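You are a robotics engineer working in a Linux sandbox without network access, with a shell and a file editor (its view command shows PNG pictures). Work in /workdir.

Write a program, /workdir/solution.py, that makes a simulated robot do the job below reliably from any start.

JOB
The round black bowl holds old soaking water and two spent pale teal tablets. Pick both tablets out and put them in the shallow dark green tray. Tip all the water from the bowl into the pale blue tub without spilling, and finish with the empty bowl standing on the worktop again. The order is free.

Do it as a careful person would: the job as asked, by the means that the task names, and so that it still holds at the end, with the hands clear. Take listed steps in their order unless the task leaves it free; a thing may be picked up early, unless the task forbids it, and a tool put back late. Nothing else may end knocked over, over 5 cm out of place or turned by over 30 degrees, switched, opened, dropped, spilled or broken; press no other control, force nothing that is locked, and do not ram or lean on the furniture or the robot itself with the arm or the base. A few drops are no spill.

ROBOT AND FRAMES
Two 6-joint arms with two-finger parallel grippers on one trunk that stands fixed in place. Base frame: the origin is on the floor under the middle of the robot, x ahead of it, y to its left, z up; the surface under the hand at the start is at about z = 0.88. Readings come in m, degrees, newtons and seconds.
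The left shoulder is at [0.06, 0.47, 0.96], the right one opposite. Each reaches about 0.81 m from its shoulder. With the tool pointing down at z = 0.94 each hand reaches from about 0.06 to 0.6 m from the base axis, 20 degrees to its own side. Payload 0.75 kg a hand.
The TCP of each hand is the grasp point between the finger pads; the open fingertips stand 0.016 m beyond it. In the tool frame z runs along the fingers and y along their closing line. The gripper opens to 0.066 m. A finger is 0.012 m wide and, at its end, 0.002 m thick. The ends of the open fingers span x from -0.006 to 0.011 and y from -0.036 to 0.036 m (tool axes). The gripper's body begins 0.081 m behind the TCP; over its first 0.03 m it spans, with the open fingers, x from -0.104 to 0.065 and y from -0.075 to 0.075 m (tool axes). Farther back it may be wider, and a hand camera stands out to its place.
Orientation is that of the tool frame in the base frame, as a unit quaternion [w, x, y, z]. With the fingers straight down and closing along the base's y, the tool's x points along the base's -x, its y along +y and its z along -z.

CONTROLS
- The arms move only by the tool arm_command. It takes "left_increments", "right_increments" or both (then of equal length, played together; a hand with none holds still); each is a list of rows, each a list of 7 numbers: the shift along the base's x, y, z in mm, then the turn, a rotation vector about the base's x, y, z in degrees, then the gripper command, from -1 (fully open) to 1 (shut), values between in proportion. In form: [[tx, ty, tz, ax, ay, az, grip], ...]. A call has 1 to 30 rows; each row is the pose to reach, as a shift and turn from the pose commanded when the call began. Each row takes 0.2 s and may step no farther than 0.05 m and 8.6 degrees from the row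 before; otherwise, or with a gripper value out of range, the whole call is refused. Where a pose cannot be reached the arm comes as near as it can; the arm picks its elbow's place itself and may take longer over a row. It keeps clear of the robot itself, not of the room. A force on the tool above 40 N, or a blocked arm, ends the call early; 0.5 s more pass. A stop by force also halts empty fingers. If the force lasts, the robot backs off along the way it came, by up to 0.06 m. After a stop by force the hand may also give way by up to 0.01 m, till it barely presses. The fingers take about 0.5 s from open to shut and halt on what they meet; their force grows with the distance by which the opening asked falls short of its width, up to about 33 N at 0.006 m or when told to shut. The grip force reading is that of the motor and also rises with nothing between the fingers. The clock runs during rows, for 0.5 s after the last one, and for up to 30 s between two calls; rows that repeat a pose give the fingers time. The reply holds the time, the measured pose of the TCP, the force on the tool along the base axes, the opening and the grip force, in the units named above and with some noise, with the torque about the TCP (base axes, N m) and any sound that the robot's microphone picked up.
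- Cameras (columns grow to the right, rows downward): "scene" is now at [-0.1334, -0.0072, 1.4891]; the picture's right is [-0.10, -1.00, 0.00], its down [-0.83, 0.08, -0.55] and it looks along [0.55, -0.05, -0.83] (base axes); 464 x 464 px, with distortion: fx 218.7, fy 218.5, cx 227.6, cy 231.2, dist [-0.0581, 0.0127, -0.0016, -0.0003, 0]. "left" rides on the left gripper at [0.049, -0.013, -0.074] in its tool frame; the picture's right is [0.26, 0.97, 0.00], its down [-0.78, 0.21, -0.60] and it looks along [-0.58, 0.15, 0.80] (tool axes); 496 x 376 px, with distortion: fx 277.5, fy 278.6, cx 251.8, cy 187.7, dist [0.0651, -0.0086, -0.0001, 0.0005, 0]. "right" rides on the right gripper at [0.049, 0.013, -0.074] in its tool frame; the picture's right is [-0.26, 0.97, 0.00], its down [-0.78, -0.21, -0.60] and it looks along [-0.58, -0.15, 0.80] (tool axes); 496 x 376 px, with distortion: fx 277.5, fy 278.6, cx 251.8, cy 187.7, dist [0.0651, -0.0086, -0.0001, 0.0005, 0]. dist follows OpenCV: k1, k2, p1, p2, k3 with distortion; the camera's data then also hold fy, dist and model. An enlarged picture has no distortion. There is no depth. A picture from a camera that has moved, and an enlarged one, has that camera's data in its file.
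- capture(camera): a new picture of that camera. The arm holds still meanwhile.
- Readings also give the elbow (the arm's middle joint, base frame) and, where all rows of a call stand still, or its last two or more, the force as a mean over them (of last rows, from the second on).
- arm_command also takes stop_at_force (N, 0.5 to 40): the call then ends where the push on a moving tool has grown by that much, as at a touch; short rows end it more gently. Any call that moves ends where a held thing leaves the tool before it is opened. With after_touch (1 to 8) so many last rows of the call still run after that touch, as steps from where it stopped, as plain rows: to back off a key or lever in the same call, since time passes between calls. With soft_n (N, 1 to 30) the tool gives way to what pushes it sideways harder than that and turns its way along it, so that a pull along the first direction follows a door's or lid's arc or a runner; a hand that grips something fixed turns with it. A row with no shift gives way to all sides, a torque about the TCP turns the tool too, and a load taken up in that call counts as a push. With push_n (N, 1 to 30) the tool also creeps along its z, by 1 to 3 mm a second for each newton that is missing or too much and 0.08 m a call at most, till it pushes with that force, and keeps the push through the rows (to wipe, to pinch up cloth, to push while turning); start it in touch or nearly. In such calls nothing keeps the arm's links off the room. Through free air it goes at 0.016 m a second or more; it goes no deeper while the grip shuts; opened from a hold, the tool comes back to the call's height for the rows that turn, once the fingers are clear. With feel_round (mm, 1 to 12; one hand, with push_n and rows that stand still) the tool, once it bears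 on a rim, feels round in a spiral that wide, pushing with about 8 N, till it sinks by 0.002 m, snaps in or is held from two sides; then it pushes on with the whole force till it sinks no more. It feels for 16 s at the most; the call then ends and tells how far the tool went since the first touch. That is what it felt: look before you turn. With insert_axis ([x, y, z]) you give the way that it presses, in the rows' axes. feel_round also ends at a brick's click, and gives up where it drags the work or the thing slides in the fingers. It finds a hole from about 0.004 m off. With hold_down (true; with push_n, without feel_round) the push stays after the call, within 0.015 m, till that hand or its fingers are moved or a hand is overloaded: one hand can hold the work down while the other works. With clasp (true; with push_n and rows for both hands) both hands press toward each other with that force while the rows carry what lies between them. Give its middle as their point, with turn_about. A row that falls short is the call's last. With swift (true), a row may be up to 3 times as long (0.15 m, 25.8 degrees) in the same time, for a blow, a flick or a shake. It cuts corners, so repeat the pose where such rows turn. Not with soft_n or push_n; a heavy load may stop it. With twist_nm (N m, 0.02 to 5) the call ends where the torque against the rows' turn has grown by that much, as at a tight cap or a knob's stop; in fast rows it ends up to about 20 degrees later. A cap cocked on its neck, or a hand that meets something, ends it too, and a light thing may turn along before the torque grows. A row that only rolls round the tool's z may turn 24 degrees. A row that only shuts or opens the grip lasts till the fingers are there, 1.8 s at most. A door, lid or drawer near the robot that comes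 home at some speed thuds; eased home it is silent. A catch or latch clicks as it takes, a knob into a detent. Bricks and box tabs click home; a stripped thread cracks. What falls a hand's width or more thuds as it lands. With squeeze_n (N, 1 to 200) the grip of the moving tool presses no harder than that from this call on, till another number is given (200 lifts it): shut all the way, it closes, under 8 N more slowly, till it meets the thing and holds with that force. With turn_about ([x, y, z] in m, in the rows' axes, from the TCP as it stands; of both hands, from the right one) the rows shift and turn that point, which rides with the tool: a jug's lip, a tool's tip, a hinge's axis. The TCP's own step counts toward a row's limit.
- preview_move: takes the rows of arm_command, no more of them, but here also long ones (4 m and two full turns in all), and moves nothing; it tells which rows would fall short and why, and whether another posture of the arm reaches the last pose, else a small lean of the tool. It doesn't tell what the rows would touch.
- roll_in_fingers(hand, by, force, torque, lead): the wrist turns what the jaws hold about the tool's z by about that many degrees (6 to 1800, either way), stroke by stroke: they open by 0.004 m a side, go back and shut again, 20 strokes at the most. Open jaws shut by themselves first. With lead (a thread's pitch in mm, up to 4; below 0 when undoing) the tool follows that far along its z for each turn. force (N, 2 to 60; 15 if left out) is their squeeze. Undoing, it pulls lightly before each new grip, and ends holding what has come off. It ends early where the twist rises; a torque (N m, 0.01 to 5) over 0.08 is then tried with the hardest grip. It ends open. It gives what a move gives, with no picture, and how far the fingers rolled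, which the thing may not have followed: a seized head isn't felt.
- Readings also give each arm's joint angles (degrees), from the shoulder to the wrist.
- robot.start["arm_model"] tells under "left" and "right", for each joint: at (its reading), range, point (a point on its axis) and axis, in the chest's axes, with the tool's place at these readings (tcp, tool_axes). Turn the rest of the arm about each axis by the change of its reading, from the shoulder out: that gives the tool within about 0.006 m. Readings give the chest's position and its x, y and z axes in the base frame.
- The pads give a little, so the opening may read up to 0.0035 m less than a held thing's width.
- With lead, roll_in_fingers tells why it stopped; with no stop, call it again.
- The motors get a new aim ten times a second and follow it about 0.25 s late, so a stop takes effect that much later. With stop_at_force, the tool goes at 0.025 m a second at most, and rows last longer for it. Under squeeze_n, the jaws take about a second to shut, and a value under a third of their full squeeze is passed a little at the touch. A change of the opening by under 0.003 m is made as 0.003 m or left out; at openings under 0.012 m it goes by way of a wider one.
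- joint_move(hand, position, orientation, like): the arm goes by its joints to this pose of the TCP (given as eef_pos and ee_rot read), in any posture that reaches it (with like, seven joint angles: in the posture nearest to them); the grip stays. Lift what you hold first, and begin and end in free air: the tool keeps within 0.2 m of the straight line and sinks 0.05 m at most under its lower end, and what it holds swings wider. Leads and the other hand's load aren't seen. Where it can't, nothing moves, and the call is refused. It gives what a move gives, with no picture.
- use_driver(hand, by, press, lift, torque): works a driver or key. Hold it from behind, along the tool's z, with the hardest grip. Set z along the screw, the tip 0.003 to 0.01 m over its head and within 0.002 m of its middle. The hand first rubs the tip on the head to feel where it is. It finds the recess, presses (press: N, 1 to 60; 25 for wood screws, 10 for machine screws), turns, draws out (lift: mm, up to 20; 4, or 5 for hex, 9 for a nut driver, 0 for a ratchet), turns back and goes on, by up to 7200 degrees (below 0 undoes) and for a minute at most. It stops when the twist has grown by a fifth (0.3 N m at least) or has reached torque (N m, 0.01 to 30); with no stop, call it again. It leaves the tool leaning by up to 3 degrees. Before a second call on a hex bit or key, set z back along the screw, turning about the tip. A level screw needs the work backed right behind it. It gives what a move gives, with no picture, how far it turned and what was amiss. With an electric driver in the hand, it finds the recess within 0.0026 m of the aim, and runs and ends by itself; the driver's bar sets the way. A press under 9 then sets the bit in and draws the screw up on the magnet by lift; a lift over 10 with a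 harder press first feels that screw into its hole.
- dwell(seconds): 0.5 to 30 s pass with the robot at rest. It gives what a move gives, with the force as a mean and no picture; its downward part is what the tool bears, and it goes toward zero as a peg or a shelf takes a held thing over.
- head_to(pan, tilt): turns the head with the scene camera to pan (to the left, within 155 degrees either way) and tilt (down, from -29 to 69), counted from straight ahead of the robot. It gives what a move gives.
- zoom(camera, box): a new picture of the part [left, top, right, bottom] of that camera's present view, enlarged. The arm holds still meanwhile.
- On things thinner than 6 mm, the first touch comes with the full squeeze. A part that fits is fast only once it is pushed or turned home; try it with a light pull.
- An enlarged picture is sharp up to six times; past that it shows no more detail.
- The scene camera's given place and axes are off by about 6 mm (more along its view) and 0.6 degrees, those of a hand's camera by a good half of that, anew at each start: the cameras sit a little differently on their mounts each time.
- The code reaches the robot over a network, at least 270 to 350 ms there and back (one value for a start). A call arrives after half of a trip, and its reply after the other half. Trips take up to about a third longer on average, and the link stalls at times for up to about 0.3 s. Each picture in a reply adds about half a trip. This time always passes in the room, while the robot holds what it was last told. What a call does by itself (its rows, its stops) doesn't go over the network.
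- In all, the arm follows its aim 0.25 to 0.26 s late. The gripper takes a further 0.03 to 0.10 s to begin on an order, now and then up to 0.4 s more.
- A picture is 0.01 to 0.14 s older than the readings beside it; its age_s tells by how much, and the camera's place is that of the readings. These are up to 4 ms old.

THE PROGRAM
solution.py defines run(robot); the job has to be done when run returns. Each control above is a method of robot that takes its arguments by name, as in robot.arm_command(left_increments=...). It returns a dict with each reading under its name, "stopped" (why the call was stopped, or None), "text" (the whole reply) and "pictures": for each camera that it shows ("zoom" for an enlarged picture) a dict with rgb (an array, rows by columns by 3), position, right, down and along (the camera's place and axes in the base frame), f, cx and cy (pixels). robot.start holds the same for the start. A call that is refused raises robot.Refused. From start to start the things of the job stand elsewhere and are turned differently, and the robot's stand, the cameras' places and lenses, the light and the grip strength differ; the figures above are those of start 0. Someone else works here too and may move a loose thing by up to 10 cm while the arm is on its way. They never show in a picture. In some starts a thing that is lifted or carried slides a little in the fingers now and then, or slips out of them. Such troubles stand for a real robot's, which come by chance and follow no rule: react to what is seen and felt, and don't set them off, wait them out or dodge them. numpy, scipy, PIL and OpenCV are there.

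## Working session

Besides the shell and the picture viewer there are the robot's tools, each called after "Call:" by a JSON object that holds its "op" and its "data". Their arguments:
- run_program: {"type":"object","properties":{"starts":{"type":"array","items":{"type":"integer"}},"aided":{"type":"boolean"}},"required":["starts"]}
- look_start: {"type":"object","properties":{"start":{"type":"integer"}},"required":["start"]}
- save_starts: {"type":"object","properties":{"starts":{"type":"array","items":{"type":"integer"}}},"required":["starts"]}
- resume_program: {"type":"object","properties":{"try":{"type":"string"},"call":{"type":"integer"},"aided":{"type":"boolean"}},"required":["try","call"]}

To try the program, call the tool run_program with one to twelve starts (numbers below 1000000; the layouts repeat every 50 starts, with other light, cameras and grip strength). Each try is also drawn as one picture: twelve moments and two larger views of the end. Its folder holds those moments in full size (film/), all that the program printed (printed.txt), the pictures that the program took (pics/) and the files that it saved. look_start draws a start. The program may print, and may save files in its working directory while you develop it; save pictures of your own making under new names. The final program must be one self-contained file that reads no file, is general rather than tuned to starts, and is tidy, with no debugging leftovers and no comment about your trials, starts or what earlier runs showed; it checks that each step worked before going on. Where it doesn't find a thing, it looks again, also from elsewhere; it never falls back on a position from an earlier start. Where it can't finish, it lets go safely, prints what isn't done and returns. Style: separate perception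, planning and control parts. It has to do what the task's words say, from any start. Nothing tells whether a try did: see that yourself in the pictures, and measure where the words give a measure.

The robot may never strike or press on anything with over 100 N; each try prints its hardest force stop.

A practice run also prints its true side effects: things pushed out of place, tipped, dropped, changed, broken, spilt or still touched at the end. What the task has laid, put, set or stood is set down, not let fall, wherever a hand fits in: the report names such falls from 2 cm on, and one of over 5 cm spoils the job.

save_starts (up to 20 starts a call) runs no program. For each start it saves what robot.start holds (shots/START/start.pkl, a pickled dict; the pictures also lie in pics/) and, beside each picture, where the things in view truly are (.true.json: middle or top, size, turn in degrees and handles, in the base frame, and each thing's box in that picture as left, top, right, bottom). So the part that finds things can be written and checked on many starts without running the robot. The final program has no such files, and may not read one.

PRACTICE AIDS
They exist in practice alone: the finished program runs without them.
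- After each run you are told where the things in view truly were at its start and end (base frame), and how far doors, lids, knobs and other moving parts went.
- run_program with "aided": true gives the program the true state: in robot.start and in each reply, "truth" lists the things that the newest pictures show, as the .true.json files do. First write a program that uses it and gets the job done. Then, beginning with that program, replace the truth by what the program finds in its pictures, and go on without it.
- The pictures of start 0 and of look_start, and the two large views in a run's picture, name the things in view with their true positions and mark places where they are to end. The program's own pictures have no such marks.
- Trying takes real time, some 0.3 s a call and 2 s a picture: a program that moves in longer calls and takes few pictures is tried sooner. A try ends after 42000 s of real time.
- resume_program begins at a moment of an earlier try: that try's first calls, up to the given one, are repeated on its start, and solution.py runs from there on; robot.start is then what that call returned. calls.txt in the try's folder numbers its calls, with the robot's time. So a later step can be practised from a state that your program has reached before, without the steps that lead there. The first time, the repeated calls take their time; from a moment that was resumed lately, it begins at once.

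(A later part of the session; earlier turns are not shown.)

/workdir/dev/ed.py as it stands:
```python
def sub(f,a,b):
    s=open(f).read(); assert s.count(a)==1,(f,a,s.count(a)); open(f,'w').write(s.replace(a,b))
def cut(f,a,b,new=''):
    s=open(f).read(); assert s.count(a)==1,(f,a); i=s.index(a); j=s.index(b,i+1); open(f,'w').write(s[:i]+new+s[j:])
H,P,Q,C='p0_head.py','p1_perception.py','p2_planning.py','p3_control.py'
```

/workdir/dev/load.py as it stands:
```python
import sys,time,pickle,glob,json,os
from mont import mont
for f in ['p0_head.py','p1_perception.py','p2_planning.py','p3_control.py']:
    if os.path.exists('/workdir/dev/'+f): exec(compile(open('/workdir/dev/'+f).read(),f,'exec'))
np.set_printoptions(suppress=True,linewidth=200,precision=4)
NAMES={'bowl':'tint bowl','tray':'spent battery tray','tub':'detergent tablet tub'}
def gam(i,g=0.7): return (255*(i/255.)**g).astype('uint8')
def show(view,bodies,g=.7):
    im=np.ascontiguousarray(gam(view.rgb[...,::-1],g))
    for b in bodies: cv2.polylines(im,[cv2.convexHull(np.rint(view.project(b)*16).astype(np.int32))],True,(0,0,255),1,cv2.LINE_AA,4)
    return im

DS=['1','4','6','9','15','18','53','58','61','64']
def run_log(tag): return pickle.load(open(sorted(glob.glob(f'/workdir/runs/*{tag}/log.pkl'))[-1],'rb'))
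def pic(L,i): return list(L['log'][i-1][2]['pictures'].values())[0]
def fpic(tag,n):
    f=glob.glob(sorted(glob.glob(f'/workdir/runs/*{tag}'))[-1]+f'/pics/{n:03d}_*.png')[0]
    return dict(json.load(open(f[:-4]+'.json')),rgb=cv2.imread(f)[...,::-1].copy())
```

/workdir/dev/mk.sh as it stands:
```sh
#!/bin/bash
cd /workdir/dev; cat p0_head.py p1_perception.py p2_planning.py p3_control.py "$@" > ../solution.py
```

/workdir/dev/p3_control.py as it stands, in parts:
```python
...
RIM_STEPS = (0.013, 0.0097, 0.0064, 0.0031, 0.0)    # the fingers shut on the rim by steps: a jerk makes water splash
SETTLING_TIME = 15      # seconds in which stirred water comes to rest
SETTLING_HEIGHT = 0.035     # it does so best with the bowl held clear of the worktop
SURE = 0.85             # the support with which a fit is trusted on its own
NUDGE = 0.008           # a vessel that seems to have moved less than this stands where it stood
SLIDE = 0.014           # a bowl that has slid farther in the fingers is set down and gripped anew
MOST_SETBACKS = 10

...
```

```bash
cd /workdir/dev; python - <<'E'
from ed import *
sub(C,'''SETTLING_TIME = 15      # seconds in which stirred water comes to rest
SETTLING_HEIGHT = 0.035     # it does so best with the bowl held clear of the worktop
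SURE = 0.85             # the support with which a fit is trusted on its own
NUDGE = 0.008           # a vessel that seems to have moved less than this stands where it stood
SLIDE = 0.014           # a bowl that has slid farther in the fingers is set down and gripped anew
''','''SETTLING_TIME = 15          # seconds in which stirred water comes to rest
SETTLING_HEIGHT = 0.035     # meanwhile the bowl is held this far clear of the worktop
SURE = 0.85                 # the support with which a fit is trusted on its own
NUDGE = 0.008               # a vessel that seems to have moved less than this stands where it stood
SLIDE = 0.014               # a bowl that has slid farther in the fingers is set down and gripped anew
''')
E
./mk.sh; awk 'length>120{print FNR": "length}' ../solution.py
python - <<'E'
import ast,re,collections
src=open('/workdir/solution.py').read()
t=ast.parse(src)
defs=set()
for n in ast.walk(t):
    if isinstance(n,(ast.FunctionDef,ast.ClassDef)): defs.add(n.name)
    if isinstance(n,ast.Name) and isinstance(n.ctx,ast.Store): defs.add(n.id)
    if isinstance(n,ast.Attribute) and isinstance(n.ctx,ast.Store): defs.add(n.attr)
    if isinstance(n,(ast.Import,ast.ImportFrom)):
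        for a in n.names: defs.add(a.asname or a.name)
    if isinstance(n,ast.arg): defs.add(n.arg)
used=set()
for n in ast.walk(t):
    if isinstance(n,ast.Name) and isinstance(n.ctx,ast.Load): used.add(n.id)
    if isinstance(n,ast.Attribute) and isinstance(n.ctx,ast.Load): used.add(n.attr)
print('unused',defs-used)
# per function unused locals / args
for f in ast.walk(t):
    if isinstance(f,ast.FunctionDef):
        st={n.id for n in ast.walk(f) if isinstance(n,ast.Name) and isinstance(n.ctx,ast.Store)}|{a.arg for a in f.args.args}
        ld={n.id for n in ast.walk(f) if isinstance(n,ast.Name) and isinstance(n.ctx,ast.Load)}
        if st-ld-{'_','self'}: print(f.name,st-ld-{'_','self'})
print(re.findall(r'open\(|truth|pickle|aided|time\.',src))
E
wc ../solution.py; cp p0_head.py p1_perception.py p2_planning.py p3_control.py ../solution.py bak65/
```

```text
unused {'__getitem__', '__init__', '__matmul__', '_', 'run'}
[]
 1660  9234 82207 ../solution.py
```

Call:
{"op": "run_program", "data": {"starts": [32,33,34,35,36,37]}}

```text
start 32: the program ran to its end; ended at 400 s after 243 calls; force stops 0; side effects: none; picture: runs/065_start32/film.png
truly, at the start (base frame, m): cleaning tablet middle [0.369, 0.104, 0.888], turned -109.0 degrees; spent battery tray middle [0.537, 0.069, 0.895], turned 176.0 degrees; cleaning tablet middle [0.379, 0.134, 0.888], turned -109.0 degrees; tint bowl middle [0.374, 0.119, 0.91], turned -109.0 degrees; detergent tablet tub middle [0.423, -0.164, 0.897], turned 74.0 degrees; brush cup middle [0.448, -0.58, 0.928], turned 0.0 degrees; powder brush middle [0.42, -0.7, 0.888], turned 0.0 degrees; powder brush middle [0.42, -0.735, 0.888], turned 0.0 degrees; comb middle [0.583, -0.5, 0.883], turned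 -90.0 degrees; press-on nail holder middle [0.578, 0.23, 0.894], turned -90.0 degrees; nail lamp start button middle [0.593, 0.365, 0.968], slid to -0.0 (shut 0.0, open 0.003); heated hair brush switch middle [0.598, -0.321, 0.916], slid to -0.0 (shut 0.0, open 0.013); press-on nail holder middle [0.633, 0.23, 0.894], turned -90.0 degrees
truly, at the end (base frame, m): cleaning tablet middle [0.523, 0.086, 0.887], turned -170.0 degrees; spent battery tray middle [0.537, 0.069, 0.895], turned 176.0 degrees; cleaning tablet middle [0.557, 0.061, 0.887], turned 161.0 degrees; tint bowl middle [0.376, 0.112, 0.91], turned -104.0 degrees; detergent tablet tub middle [0.423, -0.164, 0.897], turned 74.0 degrees; brush cup middle [0.448, -0.58, 0.928], turned 0.0 degrees; powder brush middle [0.42, -0.7, 0.888], turned 0.0 degrees; nail lamp start button middle [0.593, 0.365, 0.968], slid to -0.0 (shut 0.0, open 0.003); powder brush middle [0.42, -0.735, 0.888], turned 0.0 degrees; comb middle [0.583, -0.5, 0.883], turned -90.0 degrees; nail polish cap middle [0.596, 0.565, 0.936], turned -63.0 degrees; nail polish cap middle [0.608, 0.61, 0.936], turned -72.0 degrees; nail polish bottle middle [0.596, 0.565, 0.905], turned -63.0 degrees; nail lamp middle [0.623, 0.41, 0.922], turned -90.0 degrees; nail polish cap middle [0.596, 0.655, 0.936], turned -81.0 degrees; nail polish bottle middle [0.608, 0.61, 0.905], turned -72.0 degrees
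truly, parts that move: nail lamp start button slides from 0 (shut) to 3 (open) mm: -0 at the start, -0 to -0 on the way, -0 at the end; heated hair brush switch slides from 0 (shut) to 13 (open) mm: -0 at the start, -0 to -0 on the way, -0 at the end; powder compact lid turns from 0 (shut) to 125 (open) degrees: -0 at the start, -0 to -0 on the way, -0 at the end; make-up mirror head turns from 0 (shut) to 30 (open) degrees: 0 at the start, 0 to 0 on the way, 0 at the end; make-up mirror switch slides from 0 (shut) to 13 (open) mm: 0 at the start, 0 to 0 on the way, 0 at the end; brush washer start button slides from 0 (shut) to 3 (open) mm: -0 at the start, -0 to -0 on the way, -0 at the end; felt bit turns from 0 (shut) to 360 (open) degrees: -0 at the start, -0 to -0 on the way, -0 at the end
Done.

start 33: the program ran to its end; ended at 509 s after 291 calls; force stops 0; side effects: none; picture: runs/065_start33/film.png
truly, at the start (base frame, m): cleaning tablet middle [0.274, 0.014, 0.888], turned 92.0 degrees; spent battery tray middle [0.464, 0.034, 0.895], turned -82.0 degrees; cleaning tablet middle [0.274, -0.018, 0.888], turned 92.0 degrees; tint bowl middle [0.274, -0.002, 0.91], turned 92.0 degrees; detergent tablet tub middle [0.367, -0.235, 0.897], turned -67.0 degrees; press-on nail holder middle [0.528, 0.18, 0.894], turned -90.0 degrees; nail lamp start button middle [0.543, 0.315, 0.968], slid to -0.0 (shut 0.0, open 0.003); heated hair brush middle [0.548, -0.28, 0.901], turned -90.0 degrees; press-on nail holder middle [0.583, 0.18, 0.894], turned -90.0 degrees; heat mat middle [0.548, -0.28, 0.881], turned -90.0 degrees; heated hair brush switch middle [0.548, -0.371, 0.916], slid to -0.0 (shut 0.0, open 0.013)
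truly, at the end (base frame, m): cleaning tablet middle [0.479, 0.052, 0.887], turned -142.0 degrees; spent battery tray middle [0.464, 0.034, 0.895], turned -82.0 degrees; cleaning tablet middle [0.451, 0.027, 0.887], turned 177.0 degrees; tint bowl middle [0.283, -0.003, 0.91], turned 91.0 degrees; detergent tablet tub middle [0.367, -0.235, 0.897], turned -67.0 degrees; brush cup middle [0.398, -0.63, 0.928], turned 0.0 degrees; nail polish cap middle [0.546, 0.515, 0.936], turned -63.0 degrees; nail lamp start button middle [0.543, 0.315, 0.968], slid to -0.0 (shut 0.0, open 0.003); nail polish cap middle [0.558, 0.56, 0.936], turned -72.0 degrees; nail polish cap middle [0.546, 0.605, 0.936], turned -81.0 degrees; nail polish bottle middle [0.546, 0.515, 0.905], turned -63.0 degrees; heated hair brush switch middle [0.548, -0.371, 0.916], slid to -0.0 (shut 0.0, open 0.013); nail polish bottle middle [0.558, 0.56, 0.905], turned -72.0 degrees; nail polish bottle middle [0.546, 0.605, 0.905], turned -81.0 degrees; nail polish cap middle [0.558, 0.65, 0.936], turned -90.0 degrees; nail lamp middle [0.573, 0.36, 0.922], turned -90.0 degrees
truly, parts that move: nail lamp start button slides from 0 (shut) to 3 (open) mm: -0 at the start, -0 to -0 on the way, -0 at the end; heated hair brush switch slides from 0 (shut) to 13 (open) mm: -0 at the start, -0 to -0 on the way, -0 at the end; felt bit turns from 0 (shut) to 360 (open) degrees: -0 at the start, -0 to -0 on the way, -0 at the end; powder compact lid turns from 0 (shut) to 125 (open) degrees: -0 at the start, -0 to -0 on the way, -0 at the end; make-up mirror switch slides from 0 (shut) to 13 (open) mm: 0 at the start, 0 to 0 on the way, 0 at the end; brush washer start button slides from 0 (shut) to 3 (open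) mm: -0 at the start, -0 to -0 on the way, -0 at the end; make-up mirror head turns from 0 (shut) to 30 (open) degrees: 0 at the start, 0 to 0 on the way, 0 at the end
Setback: the fingers missed the tablet
Done.

start 34: the program ran to its end; ended at 394 s after 240 calls; force stops 0; side effects: none; picture: runs/065_start34/film.png
truly, at the start (base frame, m): cleaning tablet middle [0.303, 0.157, 0.888], turned 115.0 degrees; spent battery tray middle [0.51, 0.072, 0.895], turned -92.0 degrees; cleaning tablet middle [0.317, 0.127, 0.888], turned 115.0 degrees; tint bowl middle [0.31, 0.142, 0.91], turned 115.0 degrees; detergent tablet tub middle [0.386, -0.122, 0.897], turned -29.0 degrees; brush cup middle [0.398, -0.58, 0.928], turned 0.0 degrees; press-on nail holder middle [0.528, 0.23, 0.894], turned -90.0 degrees; powder brush middle [0.37, -0.7, 0.888], turned 0.0 degrees; nail lamp start button middle [0.543, 0.365, 0.968], slid to -0.0 (shut 0.0, open 0.003); comb middle [0.533, -0.5, 0.883], turned -90.0 degrees; heated hair brush switch middle [0.548, -0.321, 0.916], slid to -0.0 (shut 0.0, open 0.013); powder brush middle [0.37, -0.735, 0.888], turned 0.0 degrees; press-on nail holder middle [0.583, 0.23, 0.894], turned -90.0 degrees; nail lamp middle [0.573, 0.41, 0.922], turned -90.0 degrees; heat mat middle [0.548, -0.23, 0.881], turned -90.0 degrees; wig stand middle [0.728, -0.4, 1.048], turned -90.0 degrees
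truly, at the end (base frame, m): cleaning tablet middle [0.515, 0.059, 0.887], turned 114.0 degrees; spent battery tray middle [0.51, 0.072, 0.895], turned -92.0 degrees; cleaning tablet middle [0.54, 0.084, 0.887], turned -159.0 degrees; tint bowl middle [0.311, 0.14, 0.91], turned 112.0 degrees; detergent tablet tub middle [0.386, -0.122, 0.897], turned -29.0 degrees; brush cup middle [0.398, -0.58, 0.928], turned 0.0 degrees; nail polish cap middle [0.546, 0.565, 0.936], turned -63.0 degrees; powder brush middle [0.37, -0.7, 0.888], turned 0.0 degrees; comb middle [0.533, -0.5, 0.883], turned -90.0 degrees; nail polish cap middle [0.558, 0.61, 0.936], turned -72.0 degrees; nail lamp middle [0.573, 0.41, 0.922], turned -90.0 degrees; nail polish bottle middle [0.546, 0.565, 0.905], turned -63.0 degrees; powder brush middle [0.37, -0.735, 0.888], turned 0.0 degrees; nail polish cap middle [0.546, 0.655, 0.936], turned -81.0 degrees; nail polish bottle middle [0.558, 0.61, 0.905], turned -72.0 degrees; nail polish bottle middle [0.546, 0.655, 0.905], turned -81.0 degrees
truly, parts that move: nail lamp start button slides from 0 (shut) to 3 (open) mm: -0 at the start, -0 to -0 on the way, -0 at the end; heated hair brush switch slides from 0 (shut) to 13 (open) mm: -0 at the start, -0 to -0 on the way, -0 at the end; wax warmer dial turns from 0 (shut) to 240 (open) degrees: 0 at the start, 0 to 0 on the way, 0 at the end; powder compact lid turns from 0 (shut) to 125 (open) degrees: -0 at the start, -0 to -0 on the way, -0 at the end; make-up mirror head turns from 0 (shut) to 30 (open) degrees: 0 at the start, 0 to 0 on the way, 0 at the end; scrub disc turns from 0 (shut) to 360 (open) degrees: -0 at the start, -0 to -0 on the way, -0 at the end; brush washer start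 button slides from 0 (shut) to 3 (open) mm: -0 at the start, -0 to -0 on the way, -0 at the end; make-up mirror switch slides from 0 (shut) to 13 (open) mm: 0 at the start, 0 to 0 on the way, 0 at the end
Done.

start 35: the program ran to its end; ended at 398 s after 245 calls; force stops 0; side effects: none; picture: runs/065_start35/film.png
truly, at the start (base frame, m): cleaning tablet middle [0.397, 0.075, 0.888], turned 93.0 degrees; spent battery tray middle [0.57, 0.053, 0.895], turned 76.0 degrees; cleaning tablet middle [0.399, 0.043, 0.888], turned 93.0 degrees; tint bowl middle [0.398, 0.059, 0.91], turned 93.0 degrees; detergent tablet tub middle [0.383, -0.131, 0.897], turned 29.0 degrees; press-on nail holder middle [0.578, 0.23, 0.894], turned -90.0 degrees; heated hair brush middle [0.598, -0.23, 0.901], turned -90.0 degrees; heat mat middle [0.598, -0.23, 0.881], turned -90.0 degrees
truly, at the end (base frame, m): cleaning tablet middle [0.6, 0.061, 0.887], turned 171.0 degrees; spent battery tray middle [0.565, 0.055, 0.895], turned 76.0 degrees; cleaning tablet middle [0.562, 0.048, 0.887], turned 153.0 degrees; tint bowl middle [0.4, 0.054, 0.91], turned 80.0 degrees; detergent tablet tub middle [0.383, -0.131, 0.897], turned 29.0 degrees; brush cup middle [0.448, -0.58, 0.928], turned 0.0 degrees; powder brush middle [0.42, -0.7, 0.888], turned 0.0 degrees; powder brush middle [0.42, -0.735, 0.888], turned 0.0 degrees; nail polish cap middle [0.596, 0.565, 0.936], turned -63.0 degrees; comb middle [0.583, -0.5, 0.883], turned -90.0 degrees; nail lamp middle [0.623, 0.41, 0.922], turned -90.0 degrees; nail polish bottle middle [0.596, 0.565, 0.905], turned -63.0 degrees; nail polish cap middle [0.608, 0.61, 0.936], turned -72.0 degrees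; nail polish cap middle [0.596, 0.655, 0.936], turned -81.0 degrees; nail polish bottle middle [0.608, 0.61, 0.905], turned -72.0 degrees; nail polish bottle middle [0.596, 0.655, 0.905], turned -81.0 degrees
truly, parts that move: nail lamp start button slides from 0 (shut) to 3 (open) mm: -0 at the start, -0 to -0 on the way, -0 at the end; heated hair brush switch slides from 0 (shut) to 13 (open) mm: -0 at the start, -0 to -0 on the way, -0 at the end; powder compact lid turns from 0 (shut) to 125 (open) degrees: -0 at the start, -0 to -0 on the way, -0 at the end; make-up mirror switch slides from 0 (shut) to 13 (open) mm: 0 at the start, 0 to 0 on the way, 0 at the end; brush washer start button slides from 0 (shut) to 3 (open) mm: -0 at the start, -0 to -0 on the way, -0 at the end; make-up mirror head turns from 0 (shut) to 30 (open) degrees: 0 at the start, 0 to 0 on the way, 0 at the end; felt bit turns from 0 (shut) to 360 (open) degrees: -0 at the start, -0 to -0 on the way, -0 at the end; scrub disc turns from 0 (shut) to 360 (open) degrees: -0 at the start, -0 to -0 on the way, -0 at the end
Done.

start 36: the program ran to its end; ended at 408 s after 240 calls; force stops 0; side effects: cleaning tablet was let fall 4 cm into its place; picture: runs/065_start36/film.png
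truly, at the start (base frame, m): cleaning tablet middle [0.301, 0.094, 0.888], turned -100.0 degrees; spent battery tray middle [0.512, 0.014, 0.895], turned -108.0 degrees; cleaning tablet middle [0.307, 0.126, 0.888], turned -100.0 degrees; tint bowl middle [0.304, 0.11, 0.91], turned -100.0 degrees; detergent tablet tub middle [0.341, -0.067, 0.897], turned -85.0 degrees; nail lamp start button middle [0.543, 0.365, 0.968], slid to -0.0 (shut 0.0, open 0.003); press-on nail holder middle [0.528, 0.23, 0.894], turned -90.0 degrees; press-on nail holder middle [0.583, 0.23, 0.894], turned -90.0 degrees; heated hair brush middle [0.548, -0.23, 0.901], turned -90.0 degrees; heat mat middle [0.548, -0.23, 0.881], turned -90.0 degrees; nail lamp middle [0.573, 0.41, 0.922], turned -90.0 degrees; heated hair brush switch middle [0.548, -0.321, 0.916], slid to -0.0 (shut 0.0, open 0.013)
truly, at the end (base frame, m): cleaning tablet middle [0.497, 0.025, 0.887], turned 157.0 degrees; spent battery tray middle [0.512, 0.014, 0.895], turned -108.0 degrees; cleaning tablet middle [0.51, 0.005, 0.887], turned 145.0 degrees; tint bowl middle [0.309, 0.104, 0.91], turned -96.0 degrees; detergent tablet tub middle [0.341, -0.067, 0.897], turned -85.0 degrees; brush cup middle [0.398, -0.58, 0.928], turned 0.0 degrees; nail polish cap middle [0.546, 0.565, 0.936], turned -63.0 degrees; comb middle [0.533, -0.5, 0.883], turned -90.0 degrees; powder brush middle [0.37, -0.7, 0.888], turned 0.0 degrees; nail polish cap middle [0.558, 0.61, 0.936], turned -72.0 degrees; nail lamp middle [0.573, 0.41, 0.922], turned -90.0 degrees; nail polish bottle middle [0.546, 0.565, 0.905], turned -63.0 degrees; powder brush middle [0.37, -0.735, 0.888], turned 0.0 degrees; nail polish cap middle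 [0.546, 0.655, 0.936], turned -81.0 degrees; nail polish bottle middle [0.558, 0.61, 0.905], turned -72.0 degrees; nail polish bottle middle [0.546, 0.655, 0.905], turned -81.0 degrees
truly, parts that move: nail lamp start button slides from 0 (shut) to 3 (open) mm: -0 at the start, -0 to -0 on the way, -0 at the end; heated hair brush switch slides from 0 (shut) to 13 (open) mm: -0 at the start, -0 to -0 on the way, -0 at the end; wax warmer dial turns from 0 (shut) to 240 (open) degrees: 0 at the start, 0 to 0 on the way, 0 at the end; powder compact lid turns from 0 (shut) to 125 (open) degrees: -0 at the start, -0 to -0 on the way, -0 at the end; brush washer start button slides from 0 (shut) to 3 (open) mm: -0 at the start, -0 to -0 on the way, -0 at the end; felt bit turns from 0 (shut) to 360 (open) degrees: -0 at the start, -0 to -0 on the way, -0 at the end; scrub disc turns from 0 (shut) to 360 (open) degrees: -0 at the start, -0 to -0 on the way, -0 at the end; make-up mirror head turns from 0 (shut) to 30 (open) degrees: 0 at the start, 0 to 0 on the way, 0 at the end
Setback: the left arm was stopped: stopped in row 2 (left hand): the held thing left the tool; the commanded pose is now the measured one
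Done.

start 37: the program ran to its end; ended at 347 s after 219 calls; force stops 0; side effects: none; picture: runs/065_start37/film.png
truly, at the start (base frame, m): cleaning tablet middle [0.351, 0.164, 0.888], turned -20.0 degrees; spent battery tray middle [0.486, 0.148, 0.895], turned -103.0 degrees; cleaning tablet middle [0.321, 0.174, 0.888], turned -20.0 degrees; tint bowl middle [0.336, 0.169, 0.91], turned -20.0 degrees; detergent tablet tub middle [0.321, -0.037, 0.897], turned -1.0 degrees; brush cup middle [0.398, -0.53, 0.928], turned 0.0 degrees; powder brush middle [0.37, -0.65, 0.888], turned 0.0 degrees; powder brush middle [0.37, -0.685, 0.888], turned 0.0 degrees; comb middle [0.533, -0.45, 0.883], turned -90.0 degrees; press-on nail holder middle [0.528, 0.28, 0.894], turned -90.0 degrees; nail lamp start button middle [0.543, 0.415, 0.968], slid to -0.0 (shut 0.0, open 0.003); press-on nail holder middle [0.583, 0.28, 0.894], turned -90.0 degrees; hair dryer middle [0.66, -0.632, 0.922], turned -90.0 degrees
truly, at the end (base frame, m): cleaning tablet middle [0.487, 0.149, 0.887], turned -20.0 degrees; spent battery tray middle [0.486, 0.148, 0.895], turned -103.0 degrees; cleaning tablet middle [0.47, 0.179, 0.887], turned -81.0 degrees; tint bowl middle [0.336, 0.166, 0.91], turned -18.0 degrees; detergent tablet tub middle [0.321, -0.037, 0.897], turned -1.0 degrees; brush cup middle [0.398, -0.53, 0.928], turned 0.0 degrees; powder brush middle [0.37, -0.65, 0.888], turned 0.0 degrees; powder brush middle [0.37, -0.685, 0.888], turned 0.0 degrees; nail polish cap middle [0.546, 0.615, 0.936], turned -63.0 degrees; nail lamp middle [0.573, 0.46, 0.922], turned -90.0 degrees; comb middle [0.533, -0.45, 0.883], turned -90.0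 degrees; nail polish bottle middle [0.546, 0.615, 0.905], turned -63.0 degrees; nail polish cap middle [0.558, 0.66, 0.936], turned -72.0 degrees; press-on nail holder middle [0.528, 0.28, 0.894], turned -90.0 degrees; nail polish cap middle [0.546, 0.705, 0.936], turned -81.0 degrees; nail polish bottle middle [0.558, 0.66, 0.905], turned -72.0 degrees
truly, parts that move: nail lamp start button slides from 0 (shut) to 3 (open) mm: -0 at the start, -0 to -0 on the way, -0 at the end; heated hair brush switch slides from 0 (shut) to 13 (open) mm: -0 at the start, -0 to -0 on the way, -0 at the end; powder compact lid turns from 0 (shut) to 125 (open) degrees: -0 at the start, -0 to -0 on the way, -0 at the end; make-up mirror switch slides from 0 (shut) to 13 (open) mm: 0 at the start, 0 to 0 on the way, 0 at the end; make-up mirror head turns from 0 (shut) to 30 (open) degrees: 0 at the start, 0 to 0 on the way, 0 at the end; brush washer start button slides from 0 (shut) to 3 (open) mm: -0 at the start, -0 to -0 on the way, -0 at the end
Done.
```

```bash
cd /workdir/dev; cat chk.py; cat spl.py; python chk.py 065_start{32,33,34,35,36,37}
```

```text
from load import *
ims=[]
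for tag in sys.argv[1:]:
    d=sorted(glob.glob(f'/workdir/runs/*{tag}'))[-1]; z=sorted(int(os.path.basename(f)[:3]) for f in glob.glob(d+'/pics/*zoom.png'))
    P=[fpic(tag,n) for n in z[-8:]]; f0=min(p['f'] for p in P); p=[p for p in P if p['f']<f0*1.1][-1]
    v=View(p).balance(MIDDLE); V=[find_vessel(v,n) for n in VESSELS]; px=np.vstack([v.project(t.points) for t in V if t])
    lo,hi=px.min(0)-25,px.max(0)+25; c=(lo+hi)/2; h=max((hi-lo)*[1,1.25])/2
    M=np.array([[250/h,0,250-250/h*c[0]],[0,250/h,200-250/h*c[1]]])
    im=cv2.warpAffine(gam(np.clip(v.rgb/np.percentile(v.rgb,99)*255,0,255),.8)[...,::-1].copy(),M,(500,400),flags=cv2.INTER_CUBIC)
    cv2.putText(im,tag[-11:],(5,18),0,.6,(0,255,255),2); ims.append(im)
cv2.imwrite('v.png',mont(ims,min(3,len(ims))))
# spl.py RUN.. : splash marks round the tub, from the first and last work-area zooms (works on unaided runs)
from load import *
ims=[]
for tag in sys.argv[1:]:
    d=sorted(glob.glob(f'/workdir/runs/*{tag}'))[-1]; z=sorted(int(os.path.basename(f)[:3]) for f in glob.glob(d+'/pics/*zoom.png'))
    P=[fpic(tag,n) for n in z[:3]+z[-8:]]; f0=min(p['f'] for p in P); W=[p for p in P if p['f']<f0*1.1]
    a,b=View(W[0]).balance(MIDDLE),View(W[-1]).balance(MIDDLE); c=find_vessel(a,'tub').foot+[0,.06,0]
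    G=Grid(.0008,c[:2]-[.17,.2],c[:2]+[.17,.2]).at(WORKTOP)
    A,B=[v.from_above(v.brightness,G)[::-1,::-1] for v in (a,b)]
    d=B/(A+.05); d=d-cv2.GaussianBlur(d,(0,0),8)
    ims+=[np.dstack([np.clip(B*150,0,255)]*3).astype('uint8'),np.dstack([np.clip(128+d*700,0,255)]*3).astype('uint8')]
    cv2.putText(ims[-1],tag,(5,18),0,.6,(0,255,255),2)
cv2.imwrite('v.png',mont(ims[::2]+ims[1::2],len(ims)//2) if len(ims)<=6 else mont(ims[1::2],3))
```

View /workdir/dev/v.png

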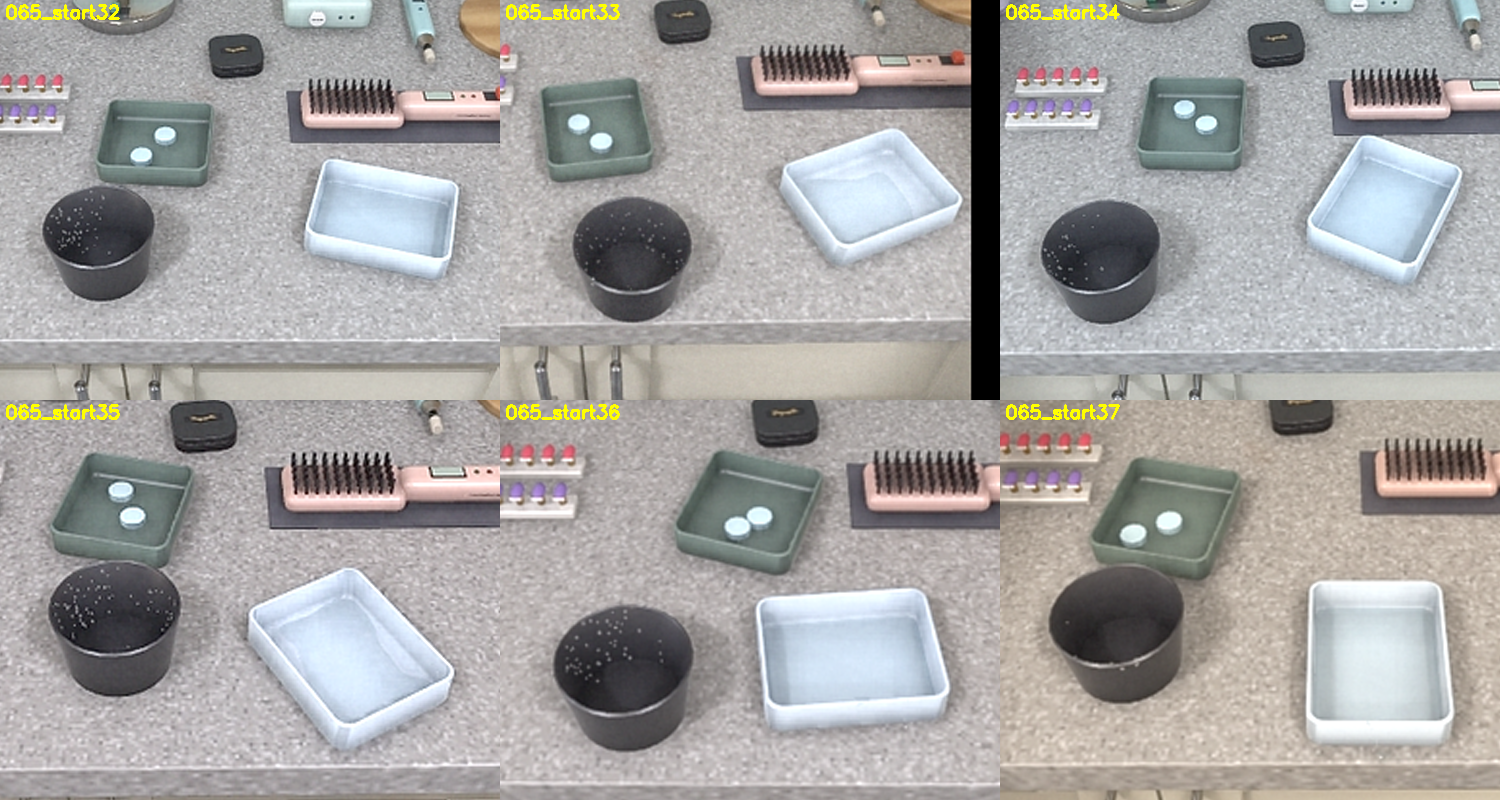

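```bash
cd /workdir/dev; python spl.py 065_start{32,33,34,35,36,37}
```

```text
(no output)
```

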